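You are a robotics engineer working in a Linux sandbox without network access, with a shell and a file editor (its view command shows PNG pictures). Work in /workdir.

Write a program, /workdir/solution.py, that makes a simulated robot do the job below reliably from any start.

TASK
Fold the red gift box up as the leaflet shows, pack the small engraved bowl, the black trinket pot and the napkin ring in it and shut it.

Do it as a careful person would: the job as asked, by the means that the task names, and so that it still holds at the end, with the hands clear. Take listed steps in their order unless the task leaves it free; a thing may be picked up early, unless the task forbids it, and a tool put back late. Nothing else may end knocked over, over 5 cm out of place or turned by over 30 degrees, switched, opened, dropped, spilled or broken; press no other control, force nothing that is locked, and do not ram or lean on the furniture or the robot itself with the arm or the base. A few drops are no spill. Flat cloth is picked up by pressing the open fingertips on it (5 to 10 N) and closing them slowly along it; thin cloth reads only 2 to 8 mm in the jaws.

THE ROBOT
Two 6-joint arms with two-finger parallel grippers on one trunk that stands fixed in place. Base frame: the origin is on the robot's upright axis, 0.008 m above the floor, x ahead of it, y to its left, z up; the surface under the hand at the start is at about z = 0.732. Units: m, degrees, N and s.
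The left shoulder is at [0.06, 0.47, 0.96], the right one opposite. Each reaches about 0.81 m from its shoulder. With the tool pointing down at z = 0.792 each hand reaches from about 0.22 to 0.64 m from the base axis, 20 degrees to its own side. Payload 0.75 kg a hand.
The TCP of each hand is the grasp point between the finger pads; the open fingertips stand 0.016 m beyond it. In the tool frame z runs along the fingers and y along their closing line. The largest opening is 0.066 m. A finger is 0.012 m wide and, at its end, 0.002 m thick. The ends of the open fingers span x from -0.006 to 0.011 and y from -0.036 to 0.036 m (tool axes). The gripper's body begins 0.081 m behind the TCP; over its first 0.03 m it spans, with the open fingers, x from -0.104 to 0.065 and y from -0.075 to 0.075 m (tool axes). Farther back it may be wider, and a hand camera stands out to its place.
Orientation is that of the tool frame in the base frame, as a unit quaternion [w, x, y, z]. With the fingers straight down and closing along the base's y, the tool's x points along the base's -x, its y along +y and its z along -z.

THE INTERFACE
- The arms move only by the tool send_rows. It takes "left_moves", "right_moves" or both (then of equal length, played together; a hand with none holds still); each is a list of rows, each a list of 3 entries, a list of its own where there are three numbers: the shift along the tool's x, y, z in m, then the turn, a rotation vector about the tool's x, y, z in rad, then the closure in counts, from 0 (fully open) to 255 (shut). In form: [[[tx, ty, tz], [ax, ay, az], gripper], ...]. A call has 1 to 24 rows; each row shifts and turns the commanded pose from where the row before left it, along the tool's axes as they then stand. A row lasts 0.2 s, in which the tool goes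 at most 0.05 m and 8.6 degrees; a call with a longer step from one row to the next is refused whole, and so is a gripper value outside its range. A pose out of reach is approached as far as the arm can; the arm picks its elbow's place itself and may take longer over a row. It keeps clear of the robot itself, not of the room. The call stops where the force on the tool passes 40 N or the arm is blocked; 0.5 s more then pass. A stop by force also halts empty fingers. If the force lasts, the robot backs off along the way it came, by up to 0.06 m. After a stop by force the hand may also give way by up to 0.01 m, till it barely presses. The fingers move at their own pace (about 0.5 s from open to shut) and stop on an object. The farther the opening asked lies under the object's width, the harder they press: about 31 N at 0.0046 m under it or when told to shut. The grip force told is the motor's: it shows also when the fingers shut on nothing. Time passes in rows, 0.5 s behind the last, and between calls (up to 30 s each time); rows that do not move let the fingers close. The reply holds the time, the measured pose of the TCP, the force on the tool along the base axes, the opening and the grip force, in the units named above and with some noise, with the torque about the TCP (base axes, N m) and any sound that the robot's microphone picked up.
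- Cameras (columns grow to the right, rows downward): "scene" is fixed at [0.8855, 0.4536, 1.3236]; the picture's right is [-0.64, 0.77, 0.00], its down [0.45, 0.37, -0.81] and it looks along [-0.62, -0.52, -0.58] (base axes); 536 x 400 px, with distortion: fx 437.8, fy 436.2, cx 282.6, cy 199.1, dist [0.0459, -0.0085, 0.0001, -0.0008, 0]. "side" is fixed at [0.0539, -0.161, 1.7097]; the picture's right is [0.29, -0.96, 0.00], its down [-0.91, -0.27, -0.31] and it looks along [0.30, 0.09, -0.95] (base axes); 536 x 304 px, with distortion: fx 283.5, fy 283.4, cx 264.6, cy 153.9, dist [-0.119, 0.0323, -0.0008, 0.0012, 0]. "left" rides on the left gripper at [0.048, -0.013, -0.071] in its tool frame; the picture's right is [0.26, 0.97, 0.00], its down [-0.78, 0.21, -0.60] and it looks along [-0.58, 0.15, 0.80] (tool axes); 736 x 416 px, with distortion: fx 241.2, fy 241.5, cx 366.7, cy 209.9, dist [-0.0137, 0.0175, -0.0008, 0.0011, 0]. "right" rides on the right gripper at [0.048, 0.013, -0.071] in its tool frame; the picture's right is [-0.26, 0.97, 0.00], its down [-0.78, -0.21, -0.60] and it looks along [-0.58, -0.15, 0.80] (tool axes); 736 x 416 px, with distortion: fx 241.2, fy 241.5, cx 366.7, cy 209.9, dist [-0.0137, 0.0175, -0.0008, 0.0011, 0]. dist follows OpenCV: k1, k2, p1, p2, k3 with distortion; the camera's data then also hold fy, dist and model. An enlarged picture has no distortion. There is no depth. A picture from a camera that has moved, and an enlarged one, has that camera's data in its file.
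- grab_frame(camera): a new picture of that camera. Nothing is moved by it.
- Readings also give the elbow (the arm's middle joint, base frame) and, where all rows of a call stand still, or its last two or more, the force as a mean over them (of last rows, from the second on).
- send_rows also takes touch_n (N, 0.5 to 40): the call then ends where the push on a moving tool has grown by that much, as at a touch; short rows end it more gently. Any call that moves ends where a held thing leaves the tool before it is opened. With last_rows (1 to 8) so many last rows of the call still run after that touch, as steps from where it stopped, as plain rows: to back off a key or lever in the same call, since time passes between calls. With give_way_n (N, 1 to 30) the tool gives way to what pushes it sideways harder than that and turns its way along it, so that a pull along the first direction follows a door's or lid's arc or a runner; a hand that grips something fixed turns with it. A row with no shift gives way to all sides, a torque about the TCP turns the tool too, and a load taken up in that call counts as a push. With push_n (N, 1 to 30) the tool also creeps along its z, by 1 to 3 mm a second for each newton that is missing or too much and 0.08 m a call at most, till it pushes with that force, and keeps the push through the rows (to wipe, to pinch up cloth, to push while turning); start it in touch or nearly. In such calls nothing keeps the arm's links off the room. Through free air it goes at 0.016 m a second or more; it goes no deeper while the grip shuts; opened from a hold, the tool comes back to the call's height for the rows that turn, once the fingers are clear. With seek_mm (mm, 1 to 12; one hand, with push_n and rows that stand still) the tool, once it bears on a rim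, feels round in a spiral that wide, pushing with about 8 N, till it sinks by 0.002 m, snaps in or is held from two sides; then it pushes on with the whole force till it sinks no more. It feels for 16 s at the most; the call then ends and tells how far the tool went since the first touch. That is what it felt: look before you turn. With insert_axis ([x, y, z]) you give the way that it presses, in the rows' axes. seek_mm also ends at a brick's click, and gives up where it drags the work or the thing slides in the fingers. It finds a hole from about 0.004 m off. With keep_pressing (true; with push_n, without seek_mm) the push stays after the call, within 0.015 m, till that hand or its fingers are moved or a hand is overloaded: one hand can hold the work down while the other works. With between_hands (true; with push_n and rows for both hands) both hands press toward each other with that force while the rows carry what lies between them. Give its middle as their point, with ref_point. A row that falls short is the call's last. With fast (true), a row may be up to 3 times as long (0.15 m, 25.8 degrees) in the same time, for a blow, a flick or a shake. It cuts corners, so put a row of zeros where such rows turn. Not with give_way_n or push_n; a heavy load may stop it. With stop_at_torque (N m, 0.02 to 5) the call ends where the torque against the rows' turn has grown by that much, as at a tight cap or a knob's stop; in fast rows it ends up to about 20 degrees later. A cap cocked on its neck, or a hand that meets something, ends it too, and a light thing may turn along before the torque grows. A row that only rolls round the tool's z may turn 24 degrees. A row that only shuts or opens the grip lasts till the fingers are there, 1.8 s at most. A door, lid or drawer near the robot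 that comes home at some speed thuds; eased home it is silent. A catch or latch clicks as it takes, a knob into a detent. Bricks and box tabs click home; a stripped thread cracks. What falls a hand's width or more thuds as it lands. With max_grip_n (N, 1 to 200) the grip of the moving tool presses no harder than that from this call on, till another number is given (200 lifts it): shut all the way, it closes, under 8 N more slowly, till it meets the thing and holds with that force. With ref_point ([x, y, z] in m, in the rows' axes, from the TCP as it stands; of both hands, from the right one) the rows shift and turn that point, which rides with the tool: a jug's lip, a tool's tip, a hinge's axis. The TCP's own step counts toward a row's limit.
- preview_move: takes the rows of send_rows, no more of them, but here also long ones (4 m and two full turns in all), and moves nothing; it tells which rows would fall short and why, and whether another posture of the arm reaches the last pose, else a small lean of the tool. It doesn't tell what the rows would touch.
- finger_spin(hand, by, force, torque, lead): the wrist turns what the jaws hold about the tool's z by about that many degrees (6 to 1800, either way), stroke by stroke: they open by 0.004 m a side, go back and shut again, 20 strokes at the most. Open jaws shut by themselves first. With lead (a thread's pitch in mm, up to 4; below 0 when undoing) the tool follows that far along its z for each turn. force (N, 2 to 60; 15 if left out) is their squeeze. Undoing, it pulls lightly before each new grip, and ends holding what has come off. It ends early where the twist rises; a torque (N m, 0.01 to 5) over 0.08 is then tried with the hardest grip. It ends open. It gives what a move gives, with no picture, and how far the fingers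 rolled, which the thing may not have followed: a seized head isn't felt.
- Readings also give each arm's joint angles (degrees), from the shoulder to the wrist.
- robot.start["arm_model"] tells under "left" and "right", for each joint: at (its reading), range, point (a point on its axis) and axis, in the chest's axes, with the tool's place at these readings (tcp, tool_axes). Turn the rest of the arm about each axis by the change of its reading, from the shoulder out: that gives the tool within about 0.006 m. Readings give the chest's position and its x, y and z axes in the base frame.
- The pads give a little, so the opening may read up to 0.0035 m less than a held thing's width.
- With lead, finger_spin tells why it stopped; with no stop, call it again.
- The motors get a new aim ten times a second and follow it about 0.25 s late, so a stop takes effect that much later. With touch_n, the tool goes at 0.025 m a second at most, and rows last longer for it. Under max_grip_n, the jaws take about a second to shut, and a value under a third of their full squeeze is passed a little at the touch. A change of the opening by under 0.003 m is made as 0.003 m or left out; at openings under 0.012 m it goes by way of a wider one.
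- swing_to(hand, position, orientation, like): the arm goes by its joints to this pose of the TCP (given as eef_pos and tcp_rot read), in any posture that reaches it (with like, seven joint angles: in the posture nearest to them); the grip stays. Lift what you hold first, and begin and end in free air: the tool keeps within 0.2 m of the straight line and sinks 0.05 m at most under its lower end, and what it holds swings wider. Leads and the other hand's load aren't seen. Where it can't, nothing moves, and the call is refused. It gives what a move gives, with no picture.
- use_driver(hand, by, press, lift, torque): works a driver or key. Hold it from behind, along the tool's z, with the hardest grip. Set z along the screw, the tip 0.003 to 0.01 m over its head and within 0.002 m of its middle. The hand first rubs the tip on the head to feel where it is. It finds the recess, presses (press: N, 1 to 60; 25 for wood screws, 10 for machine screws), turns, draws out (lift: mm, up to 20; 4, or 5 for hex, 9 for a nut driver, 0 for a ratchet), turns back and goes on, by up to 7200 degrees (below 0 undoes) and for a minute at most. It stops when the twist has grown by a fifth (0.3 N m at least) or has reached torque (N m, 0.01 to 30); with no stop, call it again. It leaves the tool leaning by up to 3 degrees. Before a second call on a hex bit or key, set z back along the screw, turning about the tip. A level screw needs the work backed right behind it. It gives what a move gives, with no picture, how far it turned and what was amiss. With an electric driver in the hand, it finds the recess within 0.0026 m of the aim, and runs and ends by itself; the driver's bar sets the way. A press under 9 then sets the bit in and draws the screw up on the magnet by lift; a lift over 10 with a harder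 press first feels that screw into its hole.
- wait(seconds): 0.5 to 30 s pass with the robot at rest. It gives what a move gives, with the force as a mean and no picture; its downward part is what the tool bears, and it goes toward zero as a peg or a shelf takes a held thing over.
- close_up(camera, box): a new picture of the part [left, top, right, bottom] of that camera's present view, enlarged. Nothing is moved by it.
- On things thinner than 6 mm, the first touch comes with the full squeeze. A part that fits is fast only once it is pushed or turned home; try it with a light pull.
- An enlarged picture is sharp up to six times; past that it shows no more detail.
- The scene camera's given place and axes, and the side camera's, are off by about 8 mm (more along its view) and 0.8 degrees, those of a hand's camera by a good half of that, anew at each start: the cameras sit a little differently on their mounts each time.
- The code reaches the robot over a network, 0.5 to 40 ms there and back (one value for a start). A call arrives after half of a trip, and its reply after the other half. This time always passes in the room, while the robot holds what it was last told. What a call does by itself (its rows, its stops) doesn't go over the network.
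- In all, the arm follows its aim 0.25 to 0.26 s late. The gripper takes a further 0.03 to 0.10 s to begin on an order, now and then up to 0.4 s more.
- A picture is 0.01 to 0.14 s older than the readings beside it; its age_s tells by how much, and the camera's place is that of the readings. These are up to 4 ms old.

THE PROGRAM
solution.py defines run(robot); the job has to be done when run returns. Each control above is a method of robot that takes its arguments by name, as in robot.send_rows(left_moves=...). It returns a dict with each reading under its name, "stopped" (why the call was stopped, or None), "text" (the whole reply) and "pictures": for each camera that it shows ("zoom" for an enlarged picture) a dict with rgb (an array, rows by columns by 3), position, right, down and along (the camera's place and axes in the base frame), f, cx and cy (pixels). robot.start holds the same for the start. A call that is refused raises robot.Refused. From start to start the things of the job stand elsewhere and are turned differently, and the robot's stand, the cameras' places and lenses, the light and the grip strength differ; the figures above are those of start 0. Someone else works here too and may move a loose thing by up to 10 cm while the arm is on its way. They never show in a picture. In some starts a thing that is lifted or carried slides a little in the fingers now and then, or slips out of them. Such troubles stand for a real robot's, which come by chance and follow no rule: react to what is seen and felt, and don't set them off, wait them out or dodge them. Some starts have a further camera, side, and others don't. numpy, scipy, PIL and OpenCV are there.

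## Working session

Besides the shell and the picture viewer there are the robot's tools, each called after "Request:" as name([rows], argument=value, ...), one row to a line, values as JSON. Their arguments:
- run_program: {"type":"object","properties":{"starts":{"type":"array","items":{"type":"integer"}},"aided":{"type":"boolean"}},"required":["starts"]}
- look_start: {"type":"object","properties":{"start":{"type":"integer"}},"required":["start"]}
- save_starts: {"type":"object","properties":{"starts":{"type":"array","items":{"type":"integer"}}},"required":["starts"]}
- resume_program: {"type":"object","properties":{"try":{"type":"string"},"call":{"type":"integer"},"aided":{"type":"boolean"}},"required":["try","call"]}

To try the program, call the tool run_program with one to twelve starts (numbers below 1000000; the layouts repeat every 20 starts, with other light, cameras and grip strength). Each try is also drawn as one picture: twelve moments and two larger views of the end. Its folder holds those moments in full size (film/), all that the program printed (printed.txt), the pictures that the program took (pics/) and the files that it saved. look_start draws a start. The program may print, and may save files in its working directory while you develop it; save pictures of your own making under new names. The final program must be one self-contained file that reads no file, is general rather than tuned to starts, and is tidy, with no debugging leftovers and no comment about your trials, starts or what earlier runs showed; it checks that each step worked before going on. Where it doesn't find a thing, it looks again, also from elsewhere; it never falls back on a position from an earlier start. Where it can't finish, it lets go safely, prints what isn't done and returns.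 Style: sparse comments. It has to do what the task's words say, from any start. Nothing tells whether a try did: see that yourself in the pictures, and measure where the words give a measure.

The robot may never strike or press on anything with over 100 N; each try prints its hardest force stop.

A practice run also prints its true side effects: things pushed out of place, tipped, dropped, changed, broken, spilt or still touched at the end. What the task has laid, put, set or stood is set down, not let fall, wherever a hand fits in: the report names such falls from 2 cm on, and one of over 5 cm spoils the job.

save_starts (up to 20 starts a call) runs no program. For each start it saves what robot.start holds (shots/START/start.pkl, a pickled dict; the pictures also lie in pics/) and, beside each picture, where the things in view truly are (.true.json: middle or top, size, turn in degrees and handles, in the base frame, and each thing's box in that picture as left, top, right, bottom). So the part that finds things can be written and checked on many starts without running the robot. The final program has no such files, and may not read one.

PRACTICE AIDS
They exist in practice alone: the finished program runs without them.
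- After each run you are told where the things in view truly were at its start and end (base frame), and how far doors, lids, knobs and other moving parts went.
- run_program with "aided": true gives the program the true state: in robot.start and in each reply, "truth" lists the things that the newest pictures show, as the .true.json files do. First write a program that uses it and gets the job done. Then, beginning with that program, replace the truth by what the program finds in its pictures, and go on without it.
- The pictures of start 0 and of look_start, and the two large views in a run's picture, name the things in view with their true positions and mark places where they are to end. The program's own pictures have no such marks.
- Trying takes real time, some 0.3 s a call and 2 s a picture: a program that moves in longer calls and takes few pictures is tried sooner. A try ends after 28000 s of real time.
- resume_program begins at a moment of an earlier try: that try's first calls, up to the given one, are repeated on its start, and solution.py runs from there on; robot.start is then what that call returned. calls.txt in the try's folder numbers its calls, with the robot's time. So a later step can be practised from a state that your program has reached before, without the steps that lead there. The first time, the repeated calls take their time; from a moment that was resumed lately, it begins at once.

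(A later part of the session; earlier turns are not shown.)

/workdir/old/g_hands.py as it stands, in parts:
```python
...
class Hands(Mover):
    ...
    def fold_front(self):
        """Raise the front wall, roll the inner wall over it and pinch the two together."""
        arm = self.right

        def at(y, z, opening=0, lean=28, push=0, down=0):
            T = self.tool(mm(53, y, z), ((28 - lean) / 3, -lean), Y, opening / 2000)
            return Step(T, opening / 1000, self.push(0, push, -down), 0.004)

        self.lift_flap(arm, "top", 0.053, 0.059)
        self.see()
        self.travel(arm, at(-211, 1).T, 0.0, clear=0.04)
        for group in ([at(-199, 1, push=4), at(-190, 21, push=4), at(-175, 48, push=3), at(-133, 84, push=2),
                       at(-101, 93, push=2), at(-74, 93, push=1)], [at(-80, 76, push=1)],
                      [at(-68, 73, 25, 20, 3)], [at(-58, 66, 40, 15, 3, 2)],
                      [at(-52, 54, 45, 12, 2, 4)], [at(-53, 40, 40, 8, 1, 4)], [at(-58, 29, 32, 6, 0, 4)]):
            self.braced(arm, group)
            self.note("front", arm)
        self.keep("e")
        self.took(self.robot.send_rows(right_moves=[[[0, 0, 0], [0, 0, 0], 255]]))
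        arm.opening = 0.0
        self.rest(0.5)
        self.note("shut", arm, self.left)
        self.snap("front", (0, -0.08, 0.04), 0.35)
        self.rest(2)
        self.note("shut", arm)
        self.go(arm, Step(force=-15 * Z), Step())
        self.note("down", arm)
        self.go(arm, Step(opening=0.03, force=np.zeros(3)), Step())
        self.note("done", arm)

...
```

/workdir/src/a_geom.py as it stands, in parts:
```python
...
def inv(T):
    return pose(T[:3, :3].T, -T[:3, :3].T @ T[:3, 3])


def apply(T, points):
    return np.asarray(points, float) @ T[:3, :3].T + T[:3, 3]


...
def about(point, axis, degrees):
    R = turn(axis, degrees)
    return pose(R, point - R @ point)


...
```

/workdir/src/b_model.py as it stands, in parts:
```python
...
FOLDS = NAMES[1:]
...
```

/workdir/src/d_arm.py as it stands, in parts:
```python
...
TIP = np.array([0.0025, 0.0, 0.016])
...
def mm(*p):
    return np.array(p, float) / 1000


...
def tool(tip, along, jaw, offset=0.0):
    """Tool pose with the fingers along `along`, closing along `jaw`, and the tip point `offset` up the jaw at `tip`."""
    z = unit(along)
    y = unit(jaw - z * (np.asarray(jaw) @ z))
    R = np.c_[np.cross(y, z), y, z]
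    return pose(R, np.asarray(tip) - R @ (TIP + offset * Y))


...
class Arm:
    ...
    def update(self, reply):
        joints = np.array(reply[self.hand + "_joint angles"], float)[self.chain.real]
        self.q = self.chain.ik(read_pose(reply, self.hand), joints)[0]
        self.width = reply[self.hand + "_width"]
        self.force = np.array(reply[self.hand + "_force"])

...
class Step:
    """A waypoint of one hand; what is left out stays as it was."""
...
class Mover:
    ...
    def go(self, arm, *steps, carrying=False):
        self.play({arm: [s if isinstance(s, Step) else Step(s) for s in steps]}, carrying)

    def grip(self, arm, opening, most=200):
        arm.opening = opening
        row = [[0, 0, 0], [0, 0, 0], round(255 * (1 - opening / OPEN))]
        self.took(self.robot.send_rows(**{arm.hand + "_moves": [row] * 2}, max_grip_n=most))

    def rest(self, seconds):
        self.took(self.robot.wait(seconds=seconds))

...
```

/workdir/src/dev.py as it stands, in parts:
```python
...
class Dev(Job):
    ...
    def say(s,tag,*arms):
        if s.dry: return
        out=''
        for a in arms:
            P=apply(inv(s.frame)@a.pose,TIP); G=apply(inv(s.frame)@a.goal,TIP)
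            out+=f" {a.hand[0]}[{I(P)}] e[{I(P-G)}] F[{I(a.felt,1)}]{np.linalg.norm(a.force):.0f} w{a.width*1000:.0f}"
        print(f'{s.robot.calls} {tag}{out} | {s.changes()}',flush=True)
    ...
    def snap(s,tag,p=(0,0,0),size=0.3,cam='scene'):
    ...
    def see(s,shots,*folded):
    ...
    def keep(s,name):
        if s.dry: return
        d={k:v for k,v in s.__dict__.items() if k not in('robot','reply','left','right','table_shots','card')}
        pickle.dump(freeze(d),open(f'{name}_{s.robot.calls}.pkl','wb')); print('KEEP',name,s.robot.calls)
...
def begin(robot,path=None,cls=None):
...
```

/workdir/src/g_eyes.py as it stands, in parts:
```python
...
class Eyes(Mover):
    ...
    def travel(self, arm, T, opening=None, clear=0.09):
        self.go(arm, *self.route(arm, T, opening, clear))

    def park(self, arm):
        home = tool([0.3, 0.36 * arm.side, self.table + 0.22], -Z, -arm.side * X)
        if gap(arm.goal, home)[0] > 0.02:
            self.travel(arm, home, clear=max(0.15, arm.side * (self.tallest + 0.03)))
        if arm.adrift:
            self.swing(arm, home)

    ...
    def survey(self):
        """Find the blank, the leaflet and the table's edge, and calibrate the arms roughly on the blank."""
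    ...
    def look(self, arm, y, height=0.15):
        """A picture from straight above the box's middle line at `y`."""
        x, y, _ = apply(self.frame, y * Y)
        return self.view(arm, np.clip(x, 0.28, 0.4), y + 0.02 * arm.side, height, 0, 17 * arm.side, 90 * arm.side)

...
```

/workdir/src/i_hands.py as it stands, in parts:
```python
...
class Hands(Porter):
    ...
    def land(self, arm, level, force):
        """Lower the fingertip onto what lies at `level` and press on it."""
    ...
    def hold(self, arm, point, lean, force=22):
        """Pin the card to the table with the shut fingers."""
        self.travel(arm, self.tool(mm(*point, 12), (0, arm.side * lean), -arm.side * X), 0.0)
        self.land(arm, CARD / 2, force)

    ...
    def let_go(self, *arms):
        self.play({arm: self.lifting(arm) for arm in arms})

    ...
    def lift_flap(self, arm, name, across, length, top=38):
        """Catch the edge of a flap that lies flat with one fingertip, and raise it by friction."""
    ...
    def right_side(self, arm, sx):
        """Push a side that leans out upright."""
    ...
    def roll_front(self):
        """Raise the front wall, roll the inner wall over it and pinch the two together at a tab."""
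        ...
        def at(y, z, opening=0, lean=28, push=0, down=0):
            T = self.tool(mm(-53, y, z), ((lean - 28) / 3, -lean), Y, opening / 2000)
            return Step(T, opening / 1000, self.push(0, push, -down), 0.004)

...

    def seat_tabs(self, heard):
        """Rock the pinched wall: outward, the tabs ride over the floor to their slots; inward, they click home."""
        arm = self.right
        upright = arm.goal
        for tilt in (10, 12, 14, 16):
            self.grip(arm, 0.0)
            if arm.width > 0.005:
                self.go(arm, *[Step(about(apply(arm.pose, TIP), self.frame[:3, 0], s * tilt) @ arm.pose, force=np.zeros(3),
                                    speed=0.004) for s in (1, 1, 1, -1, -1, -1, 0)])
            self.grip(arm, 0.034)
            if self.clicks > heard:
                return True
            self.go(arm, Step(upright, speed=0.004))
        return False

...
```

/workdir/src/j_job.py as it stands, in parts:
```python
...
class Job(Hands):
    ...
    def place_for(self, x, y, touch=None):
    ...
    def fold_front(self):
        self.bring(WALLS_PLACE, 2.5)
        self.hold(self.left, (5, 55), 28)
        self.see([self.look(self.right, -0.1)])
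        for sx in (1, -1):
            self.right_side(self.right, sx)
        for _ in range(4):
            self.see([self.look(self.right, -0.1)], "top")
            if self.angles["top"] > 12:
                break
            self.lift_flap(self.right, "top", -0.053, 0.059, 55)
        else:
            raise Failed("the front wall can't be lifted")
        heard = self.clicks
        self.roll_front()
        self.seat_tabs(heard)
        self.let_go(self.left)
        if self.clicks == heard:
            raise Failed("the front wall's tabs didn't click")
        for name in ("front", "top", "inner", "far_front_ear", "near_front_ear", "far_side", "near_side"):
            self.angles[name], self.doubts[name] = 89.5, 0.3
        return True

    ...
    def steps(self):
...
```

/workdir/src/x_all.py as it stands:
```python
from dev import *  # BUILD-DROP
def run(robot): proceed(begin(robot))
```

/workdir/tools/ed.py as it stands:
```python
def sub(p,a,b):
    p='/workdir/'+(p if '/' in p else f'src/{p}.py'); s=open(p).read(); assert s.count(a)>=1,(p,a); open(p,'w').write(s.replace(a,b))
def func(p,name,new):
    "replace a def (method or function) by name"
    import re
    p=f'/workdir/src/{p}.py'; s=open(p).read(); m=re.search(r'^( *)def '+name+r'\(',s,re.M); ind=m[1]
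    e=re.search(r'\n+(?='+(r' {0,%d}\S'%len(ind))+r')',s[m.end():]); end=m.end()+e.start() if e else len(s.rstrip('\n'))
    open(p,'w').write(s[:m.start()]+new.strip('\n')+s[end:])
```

Request:
run_program(starts=[202,204,207,212], aided=true)

```text
start 202: the program ran to its end; ended at 964 s after 497 calls; force stops 0; side effects: none; picture: runs/076_start202/film.png
truly, at the start (base frame, m): red gift box middle [0.28, 0.073, 0.733], turned 25.0 degrees; small engraved bowl middle [0.276, -0.232, 0.744], turned -70.0 degrees; red gift box inside top [0.28, 0.074, 0.735], turned 25.0 degrees; black trinket pot middle [0.346, -0.168, 0.744], turned -177.0 degrees; napkin ring middle [0.534, -0.166, 0.744], turned -121.0 degrees; red gift box inner wall middle [0.354, -0.083, 0.733], turned to -0.0 degrees (shut 90.0, open 0.0); red gift box wall top middle [0.342, -0.056, 0.733], turned to -0.0 degrees (shut 90.0, open 0.0); red gift box back wall middle [0.232, 0.175, 0.733], turned to -0.0 degrees (shut 90.0, open 0.0); red gift box front wall middle [0.329, -0.029, 0.733], turned to -0.0 degrees (shut 90.0, open 0.0); red gift box right side middle [0.391, 0.126, 0.733], turned to 0.0 degrees (shut 90.0, open 0.0); red gift box left side middle [0.169, 0.02, 0.733], turned to 0.0 degrees (shut 90.0, open 0.0); red gift box right back ear middle [0.343, 0.227, 0.733], turned to 0.0 degrees (shut 90.0, open 0.0); red gift box left back ear middle [0.121, 0.122, 0.733], turned to 0.0 degrees (shut 90.0, open 0.0); red gift box right front ear middle [0.44, 0.024, 0.733], turned to -0.0 degrees (shut 90.0, open 0.0); red gift box left front ear middle [0.218, -0.082, 0.733], turned to -0.0 degrees (shut 90.0, open 0.0); red gift box lid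 middle [0.185, 0.273, 0.733], turned to -0.0 degrees (shut 90.0, open 0.0)
truly, at the end (base frame, m): red gift box middle [0.374, 0.018, 0.733], turned 1.0 degrees; small engraved bowl middle [0.326, -0.372, 0.744], turned -73.0 degrees; red gift box inside top [0.374, 0.019, 0.735], turned 1.0 degrees; black trinket pot middle [0.424, -0.374, 0.744], turned -176.0 degrees; napkin ring middle [0.537, -0.373, 0.744], turned -121.0 degrees; red gift box lid flap middle [0.371, 0.342, 0.733], turned to 0.1 degrees (shut 90.0, open 0.0); red gift box left lid wing middle [0.259, 0.241, 0.733], turned to 0.1 degrees (shut 90.0, open 0.0); red gift box lid middle [0.372, 0.239, 0.733], turned to -0.0 degrees (shut 90.0, open 0.0); red gift box right lid wing middle [0.484, 0.244, 0.733], turned to 0.1 degrees (shut 90.0, open 0.0); red gift box left back ear middle [0.304, 0.102, 0.762], turned to 85.6 degrees (shut 90.0, open 0.0); red gift box wall top middle [0.376, -0.102, 0.778], turned to 34.1 degrees (shut 90.0, open 0.0); red gift box back wall middle [0.373, 0.131, 0.733], turned to 0.0 degrees (shut 90.0, open 0.0); red gift box inner wall middle [0.375, -0.079, 0.792], turned to 70.8 degrees (shut 90.0, open 0.0); red gift box front wall middle [0.376, -0.086, 0.754], turned to 51.3 degrees (shut 90.0, open 0.0); red gift box left front ear middle [0.306, -0.069, 0.762], turned to 85.1 degrees (shut 90.0, open 0.0); red gift box right back ear middle [0.442, 0.104, 0.762], turned to 86.2 degrees (shut 90.0, open 0.0)
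truly, parts that move: red gift box inner wall turns from 90 (shut) to 0 (open) degrees: -0 at the start, -0 to 128.2 on the way, 70.8 at the end; red gift box wall top turns from 90 (shut) to 0 (open) degrees: -0 at the start, -0 to 60.8 on the way, 34.1 at the end; red gift box back wall turns from 90 (shut) to 0 (open) degrees: -0 at the start, -0.2 to 2.8 on the way, 0 at the end; red gift box front wall turns from 90 (shut) to 0 (open) degrees: -0 at the start, -0 to 90.5 on the way, 51.3 at the end; red gift box right side turns from 90 (shut) to 0 (open) degrees: 0 at the start, 0 to 145.8 on the way, 86.1 at the end; red gift box left side turns from 90 (shut) to 0 (open) degrees: 0 at the start, 0 to 146.1 on the way, 86.5 at the end; red gift box right back ear turns from 90 (shut) to 0 (open) degrees: 0 at the start, -26.4 to 147.5 on the way, 86.2 at the end; red gift box left back ear turns from 90 (shut) to 0 (open) degrees: 0 at the start, -27.4 to 146.4 on the way, 85.6 at the end
Trouble: the front wall's tabs didn't click
Trouble: the box isn't where it was
Trouble: the box isn't where it was
Trouble: the box isn't where it was
Trouble: the box isn't where it was
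Not done 7 the front wall
END F=51 T=34

start 204: the program ran to its end; ended at 797 s after 410 calls; force stops 1, the hardest at 50 N; side effects: none; picture: runs/076_start204/film.png
truly, at the start (base frame, m): red gift box middle [0.415, 0.158, 0.745], turned 16.0 degrees; small engraved bowl middle [0.299, -0.177, 0.756], turned -69.0 degrees; red gift box inside top [0.414, 0.16, 0.746], turned 16.0 degrees; black trinket pot middle [0.413, -0.122, 0.754], turned -136.0 degrees; napkin ring middle [0.62, -0.077, 0.755], turned -170.0 degrees; red gift box back wall middle [0.384, 0.267, 0.745], turned to -0.0 degrees (shut 90.0, open 0.0); red gift box right back ear middle [0.502, 0.3, 0.745], turned to 0.0 degrees (shut 90.0, open 0.0); red gift box right side middle [0.533, 0.192, 0.745], turned to 0.0 degrees (shut 90.0, open 0.0); red gift box left back ear middle [0.265, 0.232, 0.745], turned to 0.0 degrees (shut 90.0, open 0.0); red gift box left side middle [0.296, 0.124, 0.745], turned to 0.0 degrees (shut 90.0, open 0.0); red gift box lid middle [0.354, 0.371, 0.745], turned to 0.0 degrees (shut 90.0, open 0.0); red gift box front wall middle [0.446, 0.049, 0.745], turned to -0.0 degrees (shut 90.0, open 0.0); red gift box left front ear middle [0.327, 0.016, 0.745], turned to -0.0 degrees (shut 90.0, open 0.0); red gift box right lid wing middle [0.461, 0.405, 0.745], turned to 0.0 degrees (shut 90.0, open 0.0); red gift box left lid wing middle [0.245, 0.343, 0.745], turned to 0.0 degrees (shut 90.0, open 0.0); red gift box wall top middle [0.454, 0.02, 0.745], turned to -0.0 degrees (shut 90.0, open 0.0)
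truly, at the end (base frame, m): red gift box middle [0.389, 0.023, 0.745], turned -1.0 degrees; small engraved bowl middle [0.323, -0.38, 0.756], turned -66.0 degrees; red gift box inside top [0.389, 0.025, 0.746], turned -1.0 degrees; black trinket pot middle [0.42, -0.373, 0.754], turned -139.0 degrees; napkin ring middle [0.542, -0.373, 0.755], turned -155.0 degrees; red gift box lid flap middle [0.396, 0.347, 0.745], turned to 0.1 degrees (shut 90.0, open 0.0); red gift box left lid wing middle [0.281, 0.25, 0.745], turned to 0.2 degrees (shut 90.0, open 0.0); red gift box lid middle [0.394, 0.244, 0.745], turned to 0.0 degrees (shut 90.0, open 0.0); red gift box left back ear middle [0.323, 0.11, 0.772], turned to 84.2 degrees (shut 90.0, open 0.0); red gift box back wall middle [0.392, 0.136, 0.745], turned to -0.0 degrees (shut 90.0, open 0.0); red gift box right lid wing middle [0.507, 0.245, 0.745], turned to 0.1 degrees (shut 90.0, open 0.0); red gift box wall top middle [0.386, -0.104, 0.784], turned to 39.6 degrees (shut 90.0, open 0.0); red gift box inner wall middle [0.387, -0.08, 0.798], turned to 72.6 degrees (shut 90.0, open 0.0); red gift box right back ear middle [0.46, 0.106, 0.774], turned to 87.0 degrees (shut 90.0, open 0.0); red gift box left front ear middle [0.319, -0.061, 0.772], turned to 85.6 degrees (shut 90.0, open 0.0); red gift box front wall middle [0.387, -0.084, 0.763], turned to 42.2 degrees (shut 90.0, open 0.0)
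truly, parts that move: red gift box back wall turns from 90 (shut) to 0 (open) degrees: -0 at the start, -0.6 to -0 on the way, -0 at the end; red gift box right back ear turns from 90 (shut) to 0 (open) degrees: 0 at the start, -22.2 to 148.9 on the way, 87 at the end; red gift box right side turns from 90 (shut) to 0 (open) degrees: 0 at the start, 0 to 144.3 on the way, 85.4 at the end; red gift box left back ear turns from 90 (shut) to 0 (open) degrees: 0 at the start, -33.8 to 144.7 on the way, 84.2 at the end; red gift box left side turns from 90 (shut) to 0 (open) degrees: 0 at the start, 0 to 148.2 on the way, 87.9 at the end; red gift box lid turns from 90 (shut) to 0 (open) degrees: 0 at the start, 0 to 0.2 on the way, 0 at the end; red gift box front wall turns from 90 (shut) to 0 (open) degrees: -0 at the start, -0.1 to 90.4 on the way, 42.2 at the end; red gift box left front ear turns from 90 (shut) to 0 (open) degrees: -0 at the start, -33.9 to 145.8 on the way, 85.6 at the end
STOP stopped in row 1 (right hand): the force on the tool passed its limit at 50 N (the readings are from after the
Trouble: the front wall's tabs didn't click
Trouble: the box isn't where it was
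Trouble: the box isn't where it was
Trouble: the box isn't where it was
Trouble: the box isn't where it was
Not done 7 the front wall
END F=42 T=40

start 207: the program ran to its end; ended at 794 s after 399 calls; force stops 0; side effects: none; picture: runs/076_start207/film.png
truly, at the start (base frame, m): red gift box middle [0.428, 0.134, 0.751], turned 0.0 degrees; small engraved bowl middle [0.379, -0.136, 0.761], turned -74.0 degrees; red gift box inside top [0.428, 0.136, 0.752], turned 0.0 degrees; black trinket pot middle [0.472, -0.155, 0.761], turned -124.0 degrees; napkin ring middle [0.607, -0.096, 0.761], turned -65.0 degrees; red gift box inner wall middle [0.429, -0.038, 0.751], turned to -0.0 degrees (shut 90.0, open 0.0); red gift box left front ear middle [0.306, 0.021, 0.751], turned to -0.0 degrees (shut 90.0, open 0.0); red gift box wall top middle [0.429, -0.009, 0.751], turned to -0.0 degrees (shut 90.0, open 0.0); red gift box left side middle [0.305, 0.133, 0.751], turned to 0.0 degrees (shut 90.0, open 0.0); red gift box left back ear middle [0.304, 0.246, 0.751], turned to 0.0 degrees (shut 90.0, open 0.0); red gift box front wall middle [0.429, 0.021, 0.751], turned to -0.0 degrees (shut 90.0, open 0.0); red gift box back wall middle [0.427, 0.247, 0.751], turned to -0.0 degrees (shut 90.0, open 0.0); red gift box left lid wing middle [0.314, 0.358, 0.751], turned to 0.0 degrees (shut 90.0, open 0.0); red gift box right front ear middle [0.552, 0.023, 0.751], turned to -0.0 degrees (shut 90.0, open 0.0); red gift box lid middle [0.426, 0.355, 0.751], turned to 0.0 degrees (shut 90.0, open 0.0); red gift box right side middle [0.551, 0.135, 0.751], turned to 0.0 degrees (shut 90.0, open 0.0)
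truly, at the end (base frame, m): red gift box middle [0.387, 0.021, 0.751], turned -1.0 degrees; small engraved bowl middle [0.377, -0.374, 0.761], turned -74.0 degrees; red gift box inside top [0.387, 0.023, 0.752], turned -1.0 degrees; black trinket pot middle [0.472, -0.368, 0.761], turned -123.0 degrees; napkin ring middle [0.363, -0.471, 0.761], turned -35.0 degrees; red gift box lid flap middle [0.394, 0.346, 0.751], turned to 0.1 degrees (shut 90.0, open 0.0); red gift box left lid wing middle [0.279, 0.249, 0.751], turned to 0.1 degrees (shut 90.0, open 0.0); red gift box lid middle [0.392, 0.243, 0.751], turned to -0.0 degrees (shut 90.0, open 0.0); red gift box left back ear middle [0.32, 0.109, 0.779], turned to 84.7 degrees (shut 90.0, open 0.0); red gift box right lid wing middle [0.504, 0.244, 0.751], turned to 0.1 degrees (shut 90.0, open 0.0); red gift box wall top middle [0.384, -0.098, 0.796], turned to 33.8 degrees (shut 90.0, open 0.0); red gift box back wall middle [0.389, 0.135, 0.751], turned to -0.0 degrees (shut 90.0, open 0.0); red gift box inner wall middle [0.385, -0.075, 0.809], turned to 71.7 degrees (shut 90.0, open 0.0); red gift box front wall middle [0.385, -0.082, 0.772], turned to 51.5 degrees (shut 90.0, open 0.0); red gift box left front ear middle [0.317, -0.062, 0.779], turned to 86.6 degrees (shut 90.0, open 0.0); red gift box right back ear middle [0.458, 0.105, 0.779], turned to 86.3 degrees (shut 90.0, open 0.0)
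truly, parts that move: red gift box inner wall turns from 90 (shut) to 0 (open) degrees: -0 at the start, -0 to 130.8 on the way, 71.7 at the end; red gift box left front ear turns from 90 (shut) to 0 (open) degrees: -0 at the start, -31.9 to 147.5 on the way, 86.6 at the end; red gift box wall top turns from 90 (shut) to 0 (open) degrees: -0 at the start, -0.2 to 60.2 on the way, 33.8 at the end; red gift box left side turns from 90 (shut) to 0 (open) degrees: 0 at the start, 0 to 147.8 on the way, 87.4 at the end; red gift box left back ear turns from 90 (shut) to 0 (open) degrees: 0 at the start, -31.8 to 145.3 on the way, 84.7 at the end; red gift box front wall turns from 90 (shut) to 0 (open) degrees: -0 at the start, -0.1 to 90.6 on the way, 51.5 at the end; red gift box back wall turns from 90 (shut) to 0 (open) degrees: -0 at the start, -0.1 to 1.7 on the way, -0 at the end; red gift box left lid wing turns from 90 (shut) to 0 (open) degrees: 0 at the start, 0 to 0.1 on the way, 0.1 at the end
Trouble: the front wall's tabs didn't click
Trouble: the box isn't where it was
Trouble: the box isn't where it was
Trouble: the box isn't where it was
Trouble: the box isn't where it was
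Not done 7 the front wall
END F=52 T=34

start 212: the program ran to its end; ended at 640 s after 352 calls; force stops 0; side effects: none; picture: runs/076_start212/film.png
truly, at the start (base frame, m): red gift box middle [0.377, -0.009, 0.747], turned 2.0 degrees; small engraved bowl middle [0.304, -0.256, 0.758], turned -94.0 degrees; red gift box inside top [0.377, -0.007, 0.749], turned 2.0 degrees; black trinket pot middle [0.556, -0.155, 0.758], turned 83.0 degrees; napkin ring middle [0.416, -0.265, 0.757], turned -2.0 degrees; red gift box inner wall middle [0.383, -0.181, 0.747], turned to -0.0 degrees (shut 90.0, open 0.0); red gift box wall top middle [0.382, -0.152, 0.747], turned to -0.0 degrees (shut 90.0, open 0.0); red gift box left side middle [0.254, -0.013, 0.747], turned to 0.0 degrees (shut 90.0, open 0.0); red gift box left back ear middle [0.25, 0.1, 0.747], turned to 0.0 degrees (shut 90.0, open 0.0); red gift box back wall middle [0.373, 0.105, 0.747], turned to -0.0 degrees (shut 90.0, open 0.0); red gift box front wall middle [0.381, -0.122, 0.747], turned to -0.0 degrees (shut 90.0, open 0.0); red gift box right front ear middle [0.504, -0.117, 0.747], turned to -0.0 degrees (shut 90.0, open 0.0); red gift box left front ear middle [0.258, -0.125, 0.747], turned to -0.0 degrees (shut 90.0, open 0.0); red gift box left lid wing middle [0.257, 0.212, 0.747], turned to 0.0 degrees (shut 90.0, open 0.0); red gift box lid middle [0.369, 0.213, 0.747], turned to 0.0 degrees (shut 90.0, open 0.0); red gift box right side middle [0.5, -0.004, 0.747], turned to 0.0 degrees (shut 90.0, open 0.0)
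truly, at the end (base frame, m): red gift box middle [0.415, 0.006, 0.747], turned 9.0 degrees; small engraved bowl middle [0.507, -0.372, 0.758], turned -98.0 degrees; red gift box inside top [0.415, 0.008, 0.749], turned 9.0 degrees; black trinket pot middle [0.334, -0.416, 0.758], turned 83.0 degrees; napkin ring middle [0.416, -0.374, 0.757], turned -2.0 degrees; red gift box lid flap middle [0.366, 0.327, 0.747], turned to 0.0 degrees (shut 90.0, open 0.0); red gift box left lid wing middle [0.27, 0.211, 0.747], turned to 0.0 degrees (shut 90.0, open 0.0); red gift box lid middle [0.382, 0.225, 0.747], turned to 0.0 degrees (shut 90.0, open 0.0); red gift box right lid wing middle [0.493, 0.245, 0.747], turned to 0.1 degrees (shut 90.0, open 0.0); red gift box left front ear middle [0.311, -0.124, 0.747], turned to 0.1 degrees (shut 90.0, open 0.0); red gift box inner wall middle [0.441, -0.164, 0.747], turned to -0.0 degrees (shut 90.0, open 0.0); red gift box back wall middle [0.398, 0.118, 0.747], turned to -0.0 degrees (shut 90.0, open 0.0); leaflet middle [0.619, 0.286, 0.878], turned -71.0 degrees; red gift box left back ear middle [0.277, 0.099, 0.747], turned to 0.2 degrees (shut 90.0, open 0.0); red gift box wall top middle [0.437, -0.135, 0.747], turned to 0.1 degrees (shut 90.0, open 0.0); red gift box right back ear middle [0.502, 0.133, 0.773], turned to -12.7 degrees (shut 90.0, open 0.0)
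truly, parts that move: red gift box inner wall turns from 90 (shut) to 0 (open) degrees: -0 at the start, -0 to -0 on the way, -0 at the end; red gift box wall top turns from 90 (shut) to 0 (open) degrees: -0 at the start, -0 to 0.1 on the way, 0.1 at the end; red gift box left side turns from 90 (shut) to 0 (open) degrees: 0 at the start, 0 to 14.8 on the way, 0 at the end; red gift box left back ear turns from 90 (shut) to 0 (open) degrees: 0 at the start, 0 to 0.2 on the way, 0.2 at the end; red gift box back wall turns from 90 (shut) to 0 (open) degrees: -0 at the start, -0.3 to 0.2 on the way, -0 at the end; red gift box front wall turns from 90 (shut) to 0 (open) degrees: -0 at the start, -0 to 0.1 on the way, -0 at the end; red gift box right front ear turns from 90 (shut) to 0 (open) degrees: -0 at the start, -28.4 to -0 on the way, -12.8 at the end; red gift box left front ear turns from 90 (shut) to 0 (open) degrees: -0 at the start, -0 to 0.1 on the way, 0.1 at the end
Trouble: a thing isn't where it was
REACH clock: 327.2
left_eef_pos: [0.263, 0.0525, 0.7653]
left_tcp_rot: [-0.022, 0.766, -0.641, 0.043]
left_force: [0.8, -0.7, 14.9]
left_wrist_torque: [0.11, 0.56, -0.01]
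Trouble: a pose was out of reach
REACH clock: 356.8
left_eef_pos: [0.2627, 0.0525, 0.7651]
left_tcp_rot: [-0.022, 0.766, -0.642, 0.043]
left_force: [0.0, 2.3, 10.7]
left_wrist_torque: [0.08, 0.31, 0.0]
l
Trouble: a pose was out of reach
REACH clock: 548.2
left_eef_pos: [0.2634, 0.0446, 0.7652]
left_tcp_rot: [-0.022, 0.759, -0.649, 0.045]
left_force: [-2.1, 4.6, 13.2]
left_wrist_torque: [-0.08, 0.36, -0.0
Trouble: a pose was out of reach
Trouble: the box can't be brought into place
Not done 4 the near side
END
```

```bash
cd /workdir; for s in 202 204 207; do echo "#### $s"; grep -v KEEP runs/076_start$s/log.txt | sed -n '/== 7/,$p' | head -8 | cut -c1-170; done; echo; grep -v -E 'KEEP|^left|^right|^l$' runs/076_start212/log.txt | cut -c1-130
```

```text
#### 202
== 7 the front wall
346 see 0.85 390,18,732y-0  | box=383,16,733y0
350 see 0.91 392,17,732y-1  | box=384,16,733y0
360 see 0.86 393,17,732y-1 T2 fS79 | fS=86 nS=86
375 see 0.85 394,18,732y-1 T22 fS81 | I=21 T=2 box=384,17,733y0 fBE=86
Trouble: the front wall's tabs didn't click
410 see 0.52 386,23,732y-0 T22 | F=52 I=71 T=34 box=379,19,733y0 fFE=88
414 see 0.17 386,23,732y-0 T22 | 
#### 204
== 7 the front wall
265 see 0.94 395,15,744y0  | box=386,11,745y0
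269 see 0.92 397,14,744y0  | 
279 see 0.78 397,14,744y0 T1 nS83 fS79 | fS=85 nS=88
294 see 0.76 396,15,744y0 T23 nS83 fS79 | I=29 box=387,12,745y0
STOP stopped in row 1 (right hand): the force on the tool passed its limit at 50 N (the readings are from after the
Trouble: the front wall's tabs didn't click
323 see 0.55 400,27,744y-1 T23 fS80 | F=42 I=73 T=40 box=389,23,745y-1 fFE=88
#### 207
== 7 the front wall
256 see 0.90 401,6,750y-1 fS82 | 
260 see 0.88 402,6,750y-1 fS83 | 
270 see 0.87 403,6,750y-1 T2 | box=399,7,751y0 fS=86 nS=88
285 see 0.89 403,7,750y-1 T22 | I=23 box=400,7,751y0
Trouble: the front wall's tabs didn't click
320 see 0.60 392,14,750y-1 T22 | F=52 I=72 T=34 box=390,14,751y-1 fBE=86 nS=87
324 see 0.17 392,14,750y-1 T22 | 

== 0 finding the box
== 1 making room
Trouble: a thing isn't where it was
== 2 laying the box straight
89 see 0.97 377,-7,748y2  | bowl=507,-372,758 box=377,-9,747y2 pot=334,-416,758 ring=416,-374,757
99 see 0.96 352,51,748y0  | box=352,49,747y1
== 3 the far side
131 see 0.96 349,54,747y1  | 
136 see 0.95 348,54,747y1 fS1 | 
148 see 0.94 346,56,747y2 fS10 | box=350,51,747y2 fS=9
155 see 0.88 346,55,747y3 fS84 | box=349,51,747y3 fBE=-13 fFE=-13 fS=86
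== 4 the near side
160 see 0.88 346,55,747y3  | box=349,50,747y3
168 see 0.85 398,13,747y8  | box=400,8,747y8 fS=87
173 see 0.87 397,14,747y8 nS1 fS82 | fS=86
REACH clock: 327.2
Trouble: a pose was out of reach
184 see 0.85 397,11,747y8 fS81 | box=399,7,747y8
189 see 0.88 396,12,747y8 nS1 fS78 | 
REACH clock: 356.8
Trouble: a pose was out of reach
200 see 0.86 395,9,747y8 fS78 | box=397,5,747y8
208 see 0.86 402,10,747y8 fS78 | box=404,6,747y8 fS=87
213 see 0.88 401,11,747y8 nS0 fS77 | fS=86
223 see 0.85 398,9,747y8 nS-0 fS78 | box=401,4,747y8
234 see 0.87 398,9,747y8 nS0 fS78 | box=401,4,747y7
244 see 0.87 398,8,747y7 nS0 fS78 | 
254 see 0.87 398,8,747y7 nS0 fS78 | box=400,3,747y7
264 see 0.85 398,8,747y7 nS0 fS77 | 
274 see 0.86 398,9,747y7 nS0 fS77 | box=400,4,747y7
279 see 0.86 397,7,747y6 fS76 | box=399,3,747y7
284 see 0.89 396,7,747y7 nS0 fS75 | box=399,2,747y7
294 see 0.86 394,6,747y7 nS0 fS76 | box=397,1,747y7
REACH clock: 548.2
Trouble: a pose was out of reach
305 see 0.86 393,4,747y6 fS77 | box=396,0,747y6
313 see 0.87 407,12,747y8 fS76 | box=409,8,747y8 fS=87
321 see 0.87 405,12,747y8 fS74 | box=408,7,747y8
329 see 0.88 408,11,747y8 fS73 | box=411,7,747y8
337 see 0.87 409,12,747y8 fS72 | box=412,7,747y8
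345 see 0.88 412,11,747y9 fS72 | box=414,7,747y9
Trouble: the box can't be brought into place
Not done 4 the near side
END 
```

```bash
cd /workdir && ls runs/076_start207/0*.pkl runs/076_start212/0*.pkl runs/076_start204/07* runs/076_start202/07* | paste -sd' '
cat > src/x.py <<'E'
from dev import *  # BUILD-DROP
LOUD=True
class D(Dev):
    def braced(s,a,steps):
        if not getattr(s,'loud',0): return super().braced(a,steps)
        for i in [slice(0,4)]+[slice(k,k+1) for k in range(4,len(steps))]: super().braced(a,steps[i]); s.say('b',a)
def run(robot):
    s=begin(robot,'076_start207/07',cls=D); L,R=s.left,s.right
    s.hold(s.left, (5, 55), 28); s.see([s.look(R,-0.1)])
    for sx in (1,-1): s.right_side(R,sx)
    s.see([s.look(R,-0.1)]); s.keep('a')
    s.lift_flap(s.right, "top", -0.053, 0.059, 55)
    s.see([s.look(R,-0.1)],'top'); s.keep('b')
    s.loud=1; s.roll_front(); s.keep('c'); s.snap('rolled',(0,-.08,.04),.3)
    s.grip(R,0.); s.say('grip',R)
    U=R.pose
    def rock(t,f=0): s.go(R,Step(about(apply(U,TIP),s.frame[:3,0],-t)@U,force=-f*Z,speed=.004),Step(),Step()); s.say(f'rock{t},{f}',R)
    rock(-10); rock(10); rock(18,5); s.snap('rock',(0,-.08,.04),.3)
E
./bb
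```

```text
runs/076_start202/07_342.pkl runs/076_start204/07_261.pkl runs/076_start207/00_0.pkl runs/076_start207/01_28.pkl runs/076_start207/02_73.pkl runs/076_start207/03_125.pkl runs/076_start207/04_164.pkl runs/076_start207/05_214.pkl runs/076_start207/06_233.pkl runs/076_start207/07_252.pkl runs/076_start212/00_0.pkl runs/076_start212/01_28.pkl runs/076_start212/02_85.pkl runs/076_start212/03_127.pkl runs/076_start212/04_156.pkl
```

```bash
cd /workdir && grep KEEP runs/076_start207/log.txt | tail -1
```

```text
KEEP 07 252
```

Request:
resume_program(try="076_start207", call=252, aided=true)

```text
start 207: the program ran to its end; ended at 594 s after 50 calls; force stops 0; side effects: bx box is still touched; bx box front is still touched; bx box inner is still touched; picture: runs/077_start207/film.png
truly, at the start (base frame, m): red gift box middle [0.428, 0.134, 0.751], turned 0.0 degrees; small engraved bowl middle [0.379, -0.136, 0.761], turned -74.0 degrees; red gift box inside top [0.428, 0.136, 0.752], turned 0.0 degrees; black trinket pot middle [0.472, -0.155, 0.761], turned -124.0 degrees; napkin ring middle [0.607, -0.096, 0.761], turned -65.0 degrees; red gift box inner wall middle [0.429, -0.038, 0.751], turned to -0.0 degrees (shut 90.0, open 0.0); red gift box left front ear middle [0.306, 0.021, 0.751], turned to -0.0 degrees (shut 90.0, open 0.0); red gift box wall top middle [0.429, -0.009, 0.751], turned to -0.0 degrees (shut 90.0, open 0.0); red gift box left side middle [0.305, 0.133, 0.751], turned to 0.0 degrees (shut 90.0, open 0.0); red gift box left back ear middle [0.304, 0.246, 0.751], turned to 0.0 degrees (shut 90.0, open 0.0); red gift box front wall middle [0.429, 0.021, 0.751], turned to -0.0 degrees (shut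 90.0, open 0.0); red gift box back wall middle [0.427, 0.247, 0.751], turned to -0.0 degrees (shut 90.0, open 0.0); red gift box left lid wing middle [0.314, 0.358, 0.751], turned to 0.0 degrees (shut 90.0, open 0.0); red gift box right front ear middle [0.552, 0.023, 0.751], turned to -0.0 degrees (shut 90.0, open 0.0); red gift box lid middle [0.426, 0.355, 0.751], turned to 0.0 degrees (shut 90.0, open 0.0); red gift box right side middle [0.551, 0.135, 0.751], turned to 0.0 degrees (shut 90.0, open 0.0)
truly, at the end (base frame, m): red gift box middle [0.4, 0.007, 0.751], turned -1.0 degrees; small engraved bowl middle [0.377, -0.374, 0.761], turned -74.0 degrees; red gift box inside top [0.4, 0.009, 0.752], turned -1.0 degrees; black trinket pot middle [0.472, -0.368, 0.761], turned -123.0 degrees; napkin ring middle [0.363, -0.471, 0.761], turned -35.0 degrees; red gift box left front ear middle [0.331, -0.075, 0.778], turned to 90.0 degrees (shut 90.0, open 0.0); red gift box inner wall middle [0.399, -0.073, 0.781], turned to 119.6 degrees (shut 90.0, open 0.0); red gift box front wall middle [0.399, -0.079, 0.777], turned to 90.5 degrees (shut 90.0, open 0.0); red gift box back wall middle [0.401, 0.121, 0.751], turned to 0.0 degrees (shut 90.0, open 0.0); red gift box wall top middle [0.399, -0.076, 0.806], turned to 59.9 degrees (shut 90.0, open 0.0); red gift box right back ear middle [0.469, 0.092, 0.778], turned to 86.8 degrees (shut 90.0, open 0.0); red gift box left back ear middle [0.333, 0.094, 0.778], turned to 85.0 degrees (shut 90.0, open 0.0); red gift box left side middle [0.303, 0.008, 0.777], turned to 88.0 degrees (shut 90.0, open 0.0); red gift box right side middle [0.498, 0.006, 0.777], turned to 87.9 degrees (shut 90.0, open 0.0); red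 gift box right front ear middle [0.468, -0.076, 0.778], turned to 90.0 degrees (shut 90.0, open 0.0); red gift box lid middle [0.402, 0.229, 0.751], turned to -0.0 degrees (shut 90.0, open 0.0)
truly, parts that move: red gift box inner wall turns from 90 (shut) to 0 (open) degrees: -0 at the start, -0 to 130.3 on the way, 119.6 at the end; red gift box left front ear turns from 90 (shut) to 0 (open) degrees: -0 at the start, -31.9 to 147.5 on the way, 90 at the end; red gift box wall top turns from 90 (shut) to 0 (open) degrees: -0 at the start, -0 to 59.9 on the way, 59.9 at the end; red gift box left side turns from 90 (shut) to 0 (open) degrees: 0 at the start, 0 to 147.8 on the way, 88 at the end; red gift box left back ear turns from 90 (shut) to 0 (open) degrees: 0 at the start, -31.8 to 145.3 on the way, 85 at the end; red gift box front wall turns from 90 (shut) to 0 (open) degrees: -0 at the start, -0.1 to 90.5 on the way, 90.5 at the end; red gift box back wall turns from 90 (shut) to 0 (open) degrees: -0 at the start, -0.1 to 0.6 on the way, 0 at the end; red gift box left lid wing turns from 90 (shut) to 0 (open) degrees: 0 at the start, 0 to 0.1 on the way, 0.1 at the end
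256 see 0.89 402,6,750y-1 fS84 | bowl=377,-374,761 box=399,6,751y0 fBE=87 fFE=88 fS=77 nBE=85 nFE=87 nS=82 pot=472,-368,761 ring=363,-471,761
266 see 0.92 402,6,750y-1  | box=399,6,751y-1 fS=86 nS=88
KEEP a 266
282 see 0.91 402,6,750y-1 T24 | I=25 T=3 box=400,7,751y0
KEEP b 282
286 b r[-52,-132,85] e[1,1,1] F[0,3,0]6 w0 | F=38 I=45 T=12
287 b r[-53,-100,95] e[0,1,2] F[-2,-1,5]8 w0 | F=55 I=48 T=13
288 b r[-53,-74,95] e[0,0,2] F[-1,1,-1]7 w0 | F=71 nFE=88 nS=87
289 b r[-53,-77,82] e[0,3,6] F[1,0,-3]5 w0 | F=69 I=57 T=15 nFE=87
290 b r[-52,-73,75] e[-1,7,7] F[1,0,-7]7 w25 | F=83 I=52 T=13 fFE=89 nFE=89
291 b r[-50,-71,67] e[-2,7,6] F[0,-2,-2]8 w41 | F=90 I=57 T=14 fFE=90 nFE=90
292 b r[-51,-71,51] e[-3,3,2] F[0,-1,-1]7 w44 | I=82 T=16
293 b r[-50,-72,38] e[-3,1,0] F[-1,-4,6]7 w41 | I=106
294 b r[-50,-73,27] e[-2,0,-1] F[1,-1,-2]7 w31 | I=127 T=15
295 b r[-50,-73,21] e[-2,1,0] F[0,-2,2]4 w37 | I=129 T=14 fS=87
296 b r[-50,-76,18] e[-2,4,3] F[0,-3,4]8 w38 | I=130 T=18
KEEP c 296
298 grip r[-51,-79,17] e[-3,1,3] F[2,1,-10]13 w16 | I=127 T=39 nS=88
299 rock-10,0 r[-51,-81,17] e[0,-3,0] F[-1,3,-3]7 w10 | I=122 T=55 fS=88
300 rock10,0 r[-50,-84,17] e[0,-5,0] F[-1,3,11]19 w11 | B=1 I=120 T=60 box=400,7,752y0t1
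301 rock18,5 r[-51,-86,14] e[0,-8,-3] F[-1,5,10]21 w17 | B=0 box=400,7,751y-1
```

```bash
cd /workdir && for s in 202 204 207; do echo "#### $s"; grep -v KEEP runs/076_start$s/log.txt | sed -n '/== 2/,/== 5/p' | cut -c1-110; done
```

```text
#### 202
== 2 laying the box straight
74 see 0.70 283,78,729y25  | bowl=326,-372,744 box=280,73,733y25 pot=424,-374,744 ring=537,-373,744
85 see 0.97 345,55,729y5  | box=342,51,733y5
95 see 0.96 349,58,729y2  | box=346,54,733y2
== 3 the far side
127 see 0.82 352,56,732y1  | 
132 see 0.95 350,59,732y1 fS-0 | box=345,53,733y2
142 see 0.94 348,60,732y3 fS-1 | box=342,55,733y4
152 see 0.95 346,61,732y4 fS-1 | box=341,57,733y5
163 see 0.94 345,63,732y6 fS3 | box=340,58,733y6 fS=5
175 see 0.95 345,64,732y6 fS15 | box=339,59,733y6 fS=19
182 see 0.87 345,63,732y6 fS83 | box=339,58,733y7 fBE=-11 fFE=-11 fS=86
== 4 the near side
187 see 0.82 346,60,732y6  | box=339,57,733y7
195 see 0.78 390,20,732y-1  | box=383,18,733y0
200 see 0.87 389,24,732y-1 nS-0 | 
211 see 0.81 386,20,732y-1 nS-0 | box=380,16,733y0
222 see 0.82 387,20,732y-1 nS1 fS82 | box=379,16,733y0
233 see 0.81 387,20,732y-1 nS1 fS79 | box=379,16,733y-1
244 see 0.83 387,20,732y-1 nS1 fS76 | 
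254 see 0.82 386,20,732y-1 nS0 fS74 | box=379,15,733y-1
265 see 0.79 386,19,732y-1 nS1 fS73 | 
270 see 0.80 385,16,732y-1 fS76 | box=378,15,733y-1
278 see 0.81 395,19,732y-0 fS79 | box=388,18,733y0
283 see 0.89 394,23,732y-0 nS0 fS78 | 
296 see 0.80 392,20,732y-0 nS16 fS76 | box=386,16,733y0 nS=17
303 see 0.71 391,19,732y-1 nS86 fS77 | box=386,15,733y0 nBE=-12 nFE=-12 nS=86
== 5 the back ears
#### 204
== 2 laying the box straight
77 see 0.96 422,162,743y16  | bowl=323,-380,756 box=415,158,745y16 pot=420,-373,754 ring=542,-373,755
88 see 0.95 368,72,743y4  | box=360,69,745y4
98 see 0.97 356,63,743y2  | box=349,60,745y2
== 3 the far side
130 see 0.96 357,64,744y2  | 
140 see 0.97 351,62,744y1  | box=343,58,745y1
145 see 0.95 351,63,744y1 fS1 | 
155 see 0.93 349,64,744y3 fS2 | box=341,59,745y3 fS=2
168 see 0.94 348,65,744y4 fS19 | box=339,60,745y4 fS=21
175 see 0.88 348,65,744y4 fS83 | fBE=-8 fFE=-8 fS=85
== 4 the near side
180 see 0.88 348,63,744y4  | box=338,59,745y4
188 see 0.88 399,18,744y-0  | box=389,14,745y0
196 see 0.88 399,18,744y1 fS80 | box=389,14,745y1
201 see 0.92 398,20,744y1 nS-0 fS78 | 
215 see 0.88 397,19,744y1 nS13 fS78 | box=388,13,745y1 nS=13
222 see 0.82 398,18,744y0 nS87 fS80 | box=388,13,745y0 nBE=-16 nFE=-16 nS=87
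== 5 the back ears
#### 207
== 2 laying the box straight
77 see 0.95 429,135,749y0  | bowl=377,-374,761 box=428,134,751y0 pot=472,-368,761 ring=363,-471,761
87 see 0.96 363,73,749y1  | box=362,72,751y2
97 see 0.96 347,60,749y0  | box=346,60,751y1
== 3 the far side
129 see 0.97 347,60,750y0  | 
134 see 0.95 347,61,750y0 fS1 | box=346,59,751y1
144 see 0.95 344,62,750y2 fS2 | box=343,61,751y2 fS=2
156 see 0.93 343,63,750y3 fS17 | box=342,61,751y3 fS=16
163 see 0.88 343,62,750y3 fS85 | fBE=-10 fFE=-10 fS=85
== 4 the near side
168 see 0.85 343,61,750y3  | box=341,60,751y3
176 see 0.84 404,9,750y-0  | box=402,9,751y0
181 see 0.87 403,10,750y-0 nS0 | 
192 see 0.89 401,8,750y-0 nS-0 | box=400,7,751y0
206 see 0.82 401,8,750y-1 nS21 | nS=26
213 see 0.74 403,8,750y-0 nS86 | nBE=-14 nFE=-14 nS=87
== 5 the back ears
```

```bash
cd /workdir && PYTHONPATH=tools python3 - <<'E'
from ed import *
sub('i_hands',"T = self.tool(mm(-53, y, z), ((lean - 28) / 3, -lean), Y, opening / 2000)","T = self.tool(mm(53, y, z), ((28 - lean) / 3, -lean), Y, opening / 2000)")
sub('j_job','"top", -0.053,','"top", 0.053,')
func('i_hands','seat_tabs','''
    def seat_tabs(self, heard):
        """Rock the pinched wall, so that its tabs ride over the floor to their slots, and press it home from above."""
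        left, right = self.left, self.right
        self.grip(right, 0.0)
        self.let_go(left)
        upright = right.pose
        for force in (16, 22, 25):
            self.go(right, *[Step(about(apply(upright, TIP), self.frame[:3, 0], tilt) @ upright, force=-3 * Z, speed=0.004)
                             for tilt in (10, 10, 10, 0, 0)])
''')
E
cat > src/x.py <<'E'
from dev import *  # BUILD-DROP
LOUD=True
def run(robot):
    s=begin(robot,'077_start207/a'); L,R=s.left,s.right
    if s.dry: s.survey(); s.frame=s.place_for(.36,.02); s.angles.update({k:88 for k in FOLDS if 'side' in k or 'ear' in k}); s.park(R); s.hold(s.left, (5, 55), 28)
    s.lift_flap(s.right, "top", 0.053, 0.059, 55)
    s.see([s.look(R,-0.1)],'top')
    s.roll_front(); s.say('rolled',R); s.keep('c')
    s.grip(R,0.); s.say('grip',R)
    U=R.pose
    def rock(t,f=0): s.go(R,Step(about(apply(U,TIP),s.frame[:3,0],-t)@U,force=-f*Z,speed=.004),Step(),Step()); s.say(f'rock{t},{f}',R)
    rock(-10); rock(6); U=about(apply(R.pose,TIP),s.frame[:3,0],4)@R.pose; rock(0,3)
    s.let_go(L); s.say('free',R)
    y=apply(inv(s.frame)@R.pose,TIP)[1]
    s.travel(L,s.tool(mm(-62,-76,68),(-17,12),-X),0.,clear=.07); s.say('over',L); s.keep('d'); s.snap('over',(0,-.08,.06),.3); s.snap('L',cam='left')
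    s.land(L,.057,12); s.say('12',L,R)
    s.grip(R,0.,7); s.say('ease',L,R)
    for f in(18,24): s.go(L,Step(force=-f*Z),Step(),Step()); s.say(f,L,R)
    s.rest(3); s.say('rest')
    s.grip(R,0.); s.say('grip',L,R)
E
./b '[0,12]'| grep -v 'fing=.$'; rm -f log.txt
```

```text
0  rock  : rreach=11
0  run  : lroll=4
0 rows 527
12  rock  : rreach=11
12  run  : lroll=4
12 rows 526
```

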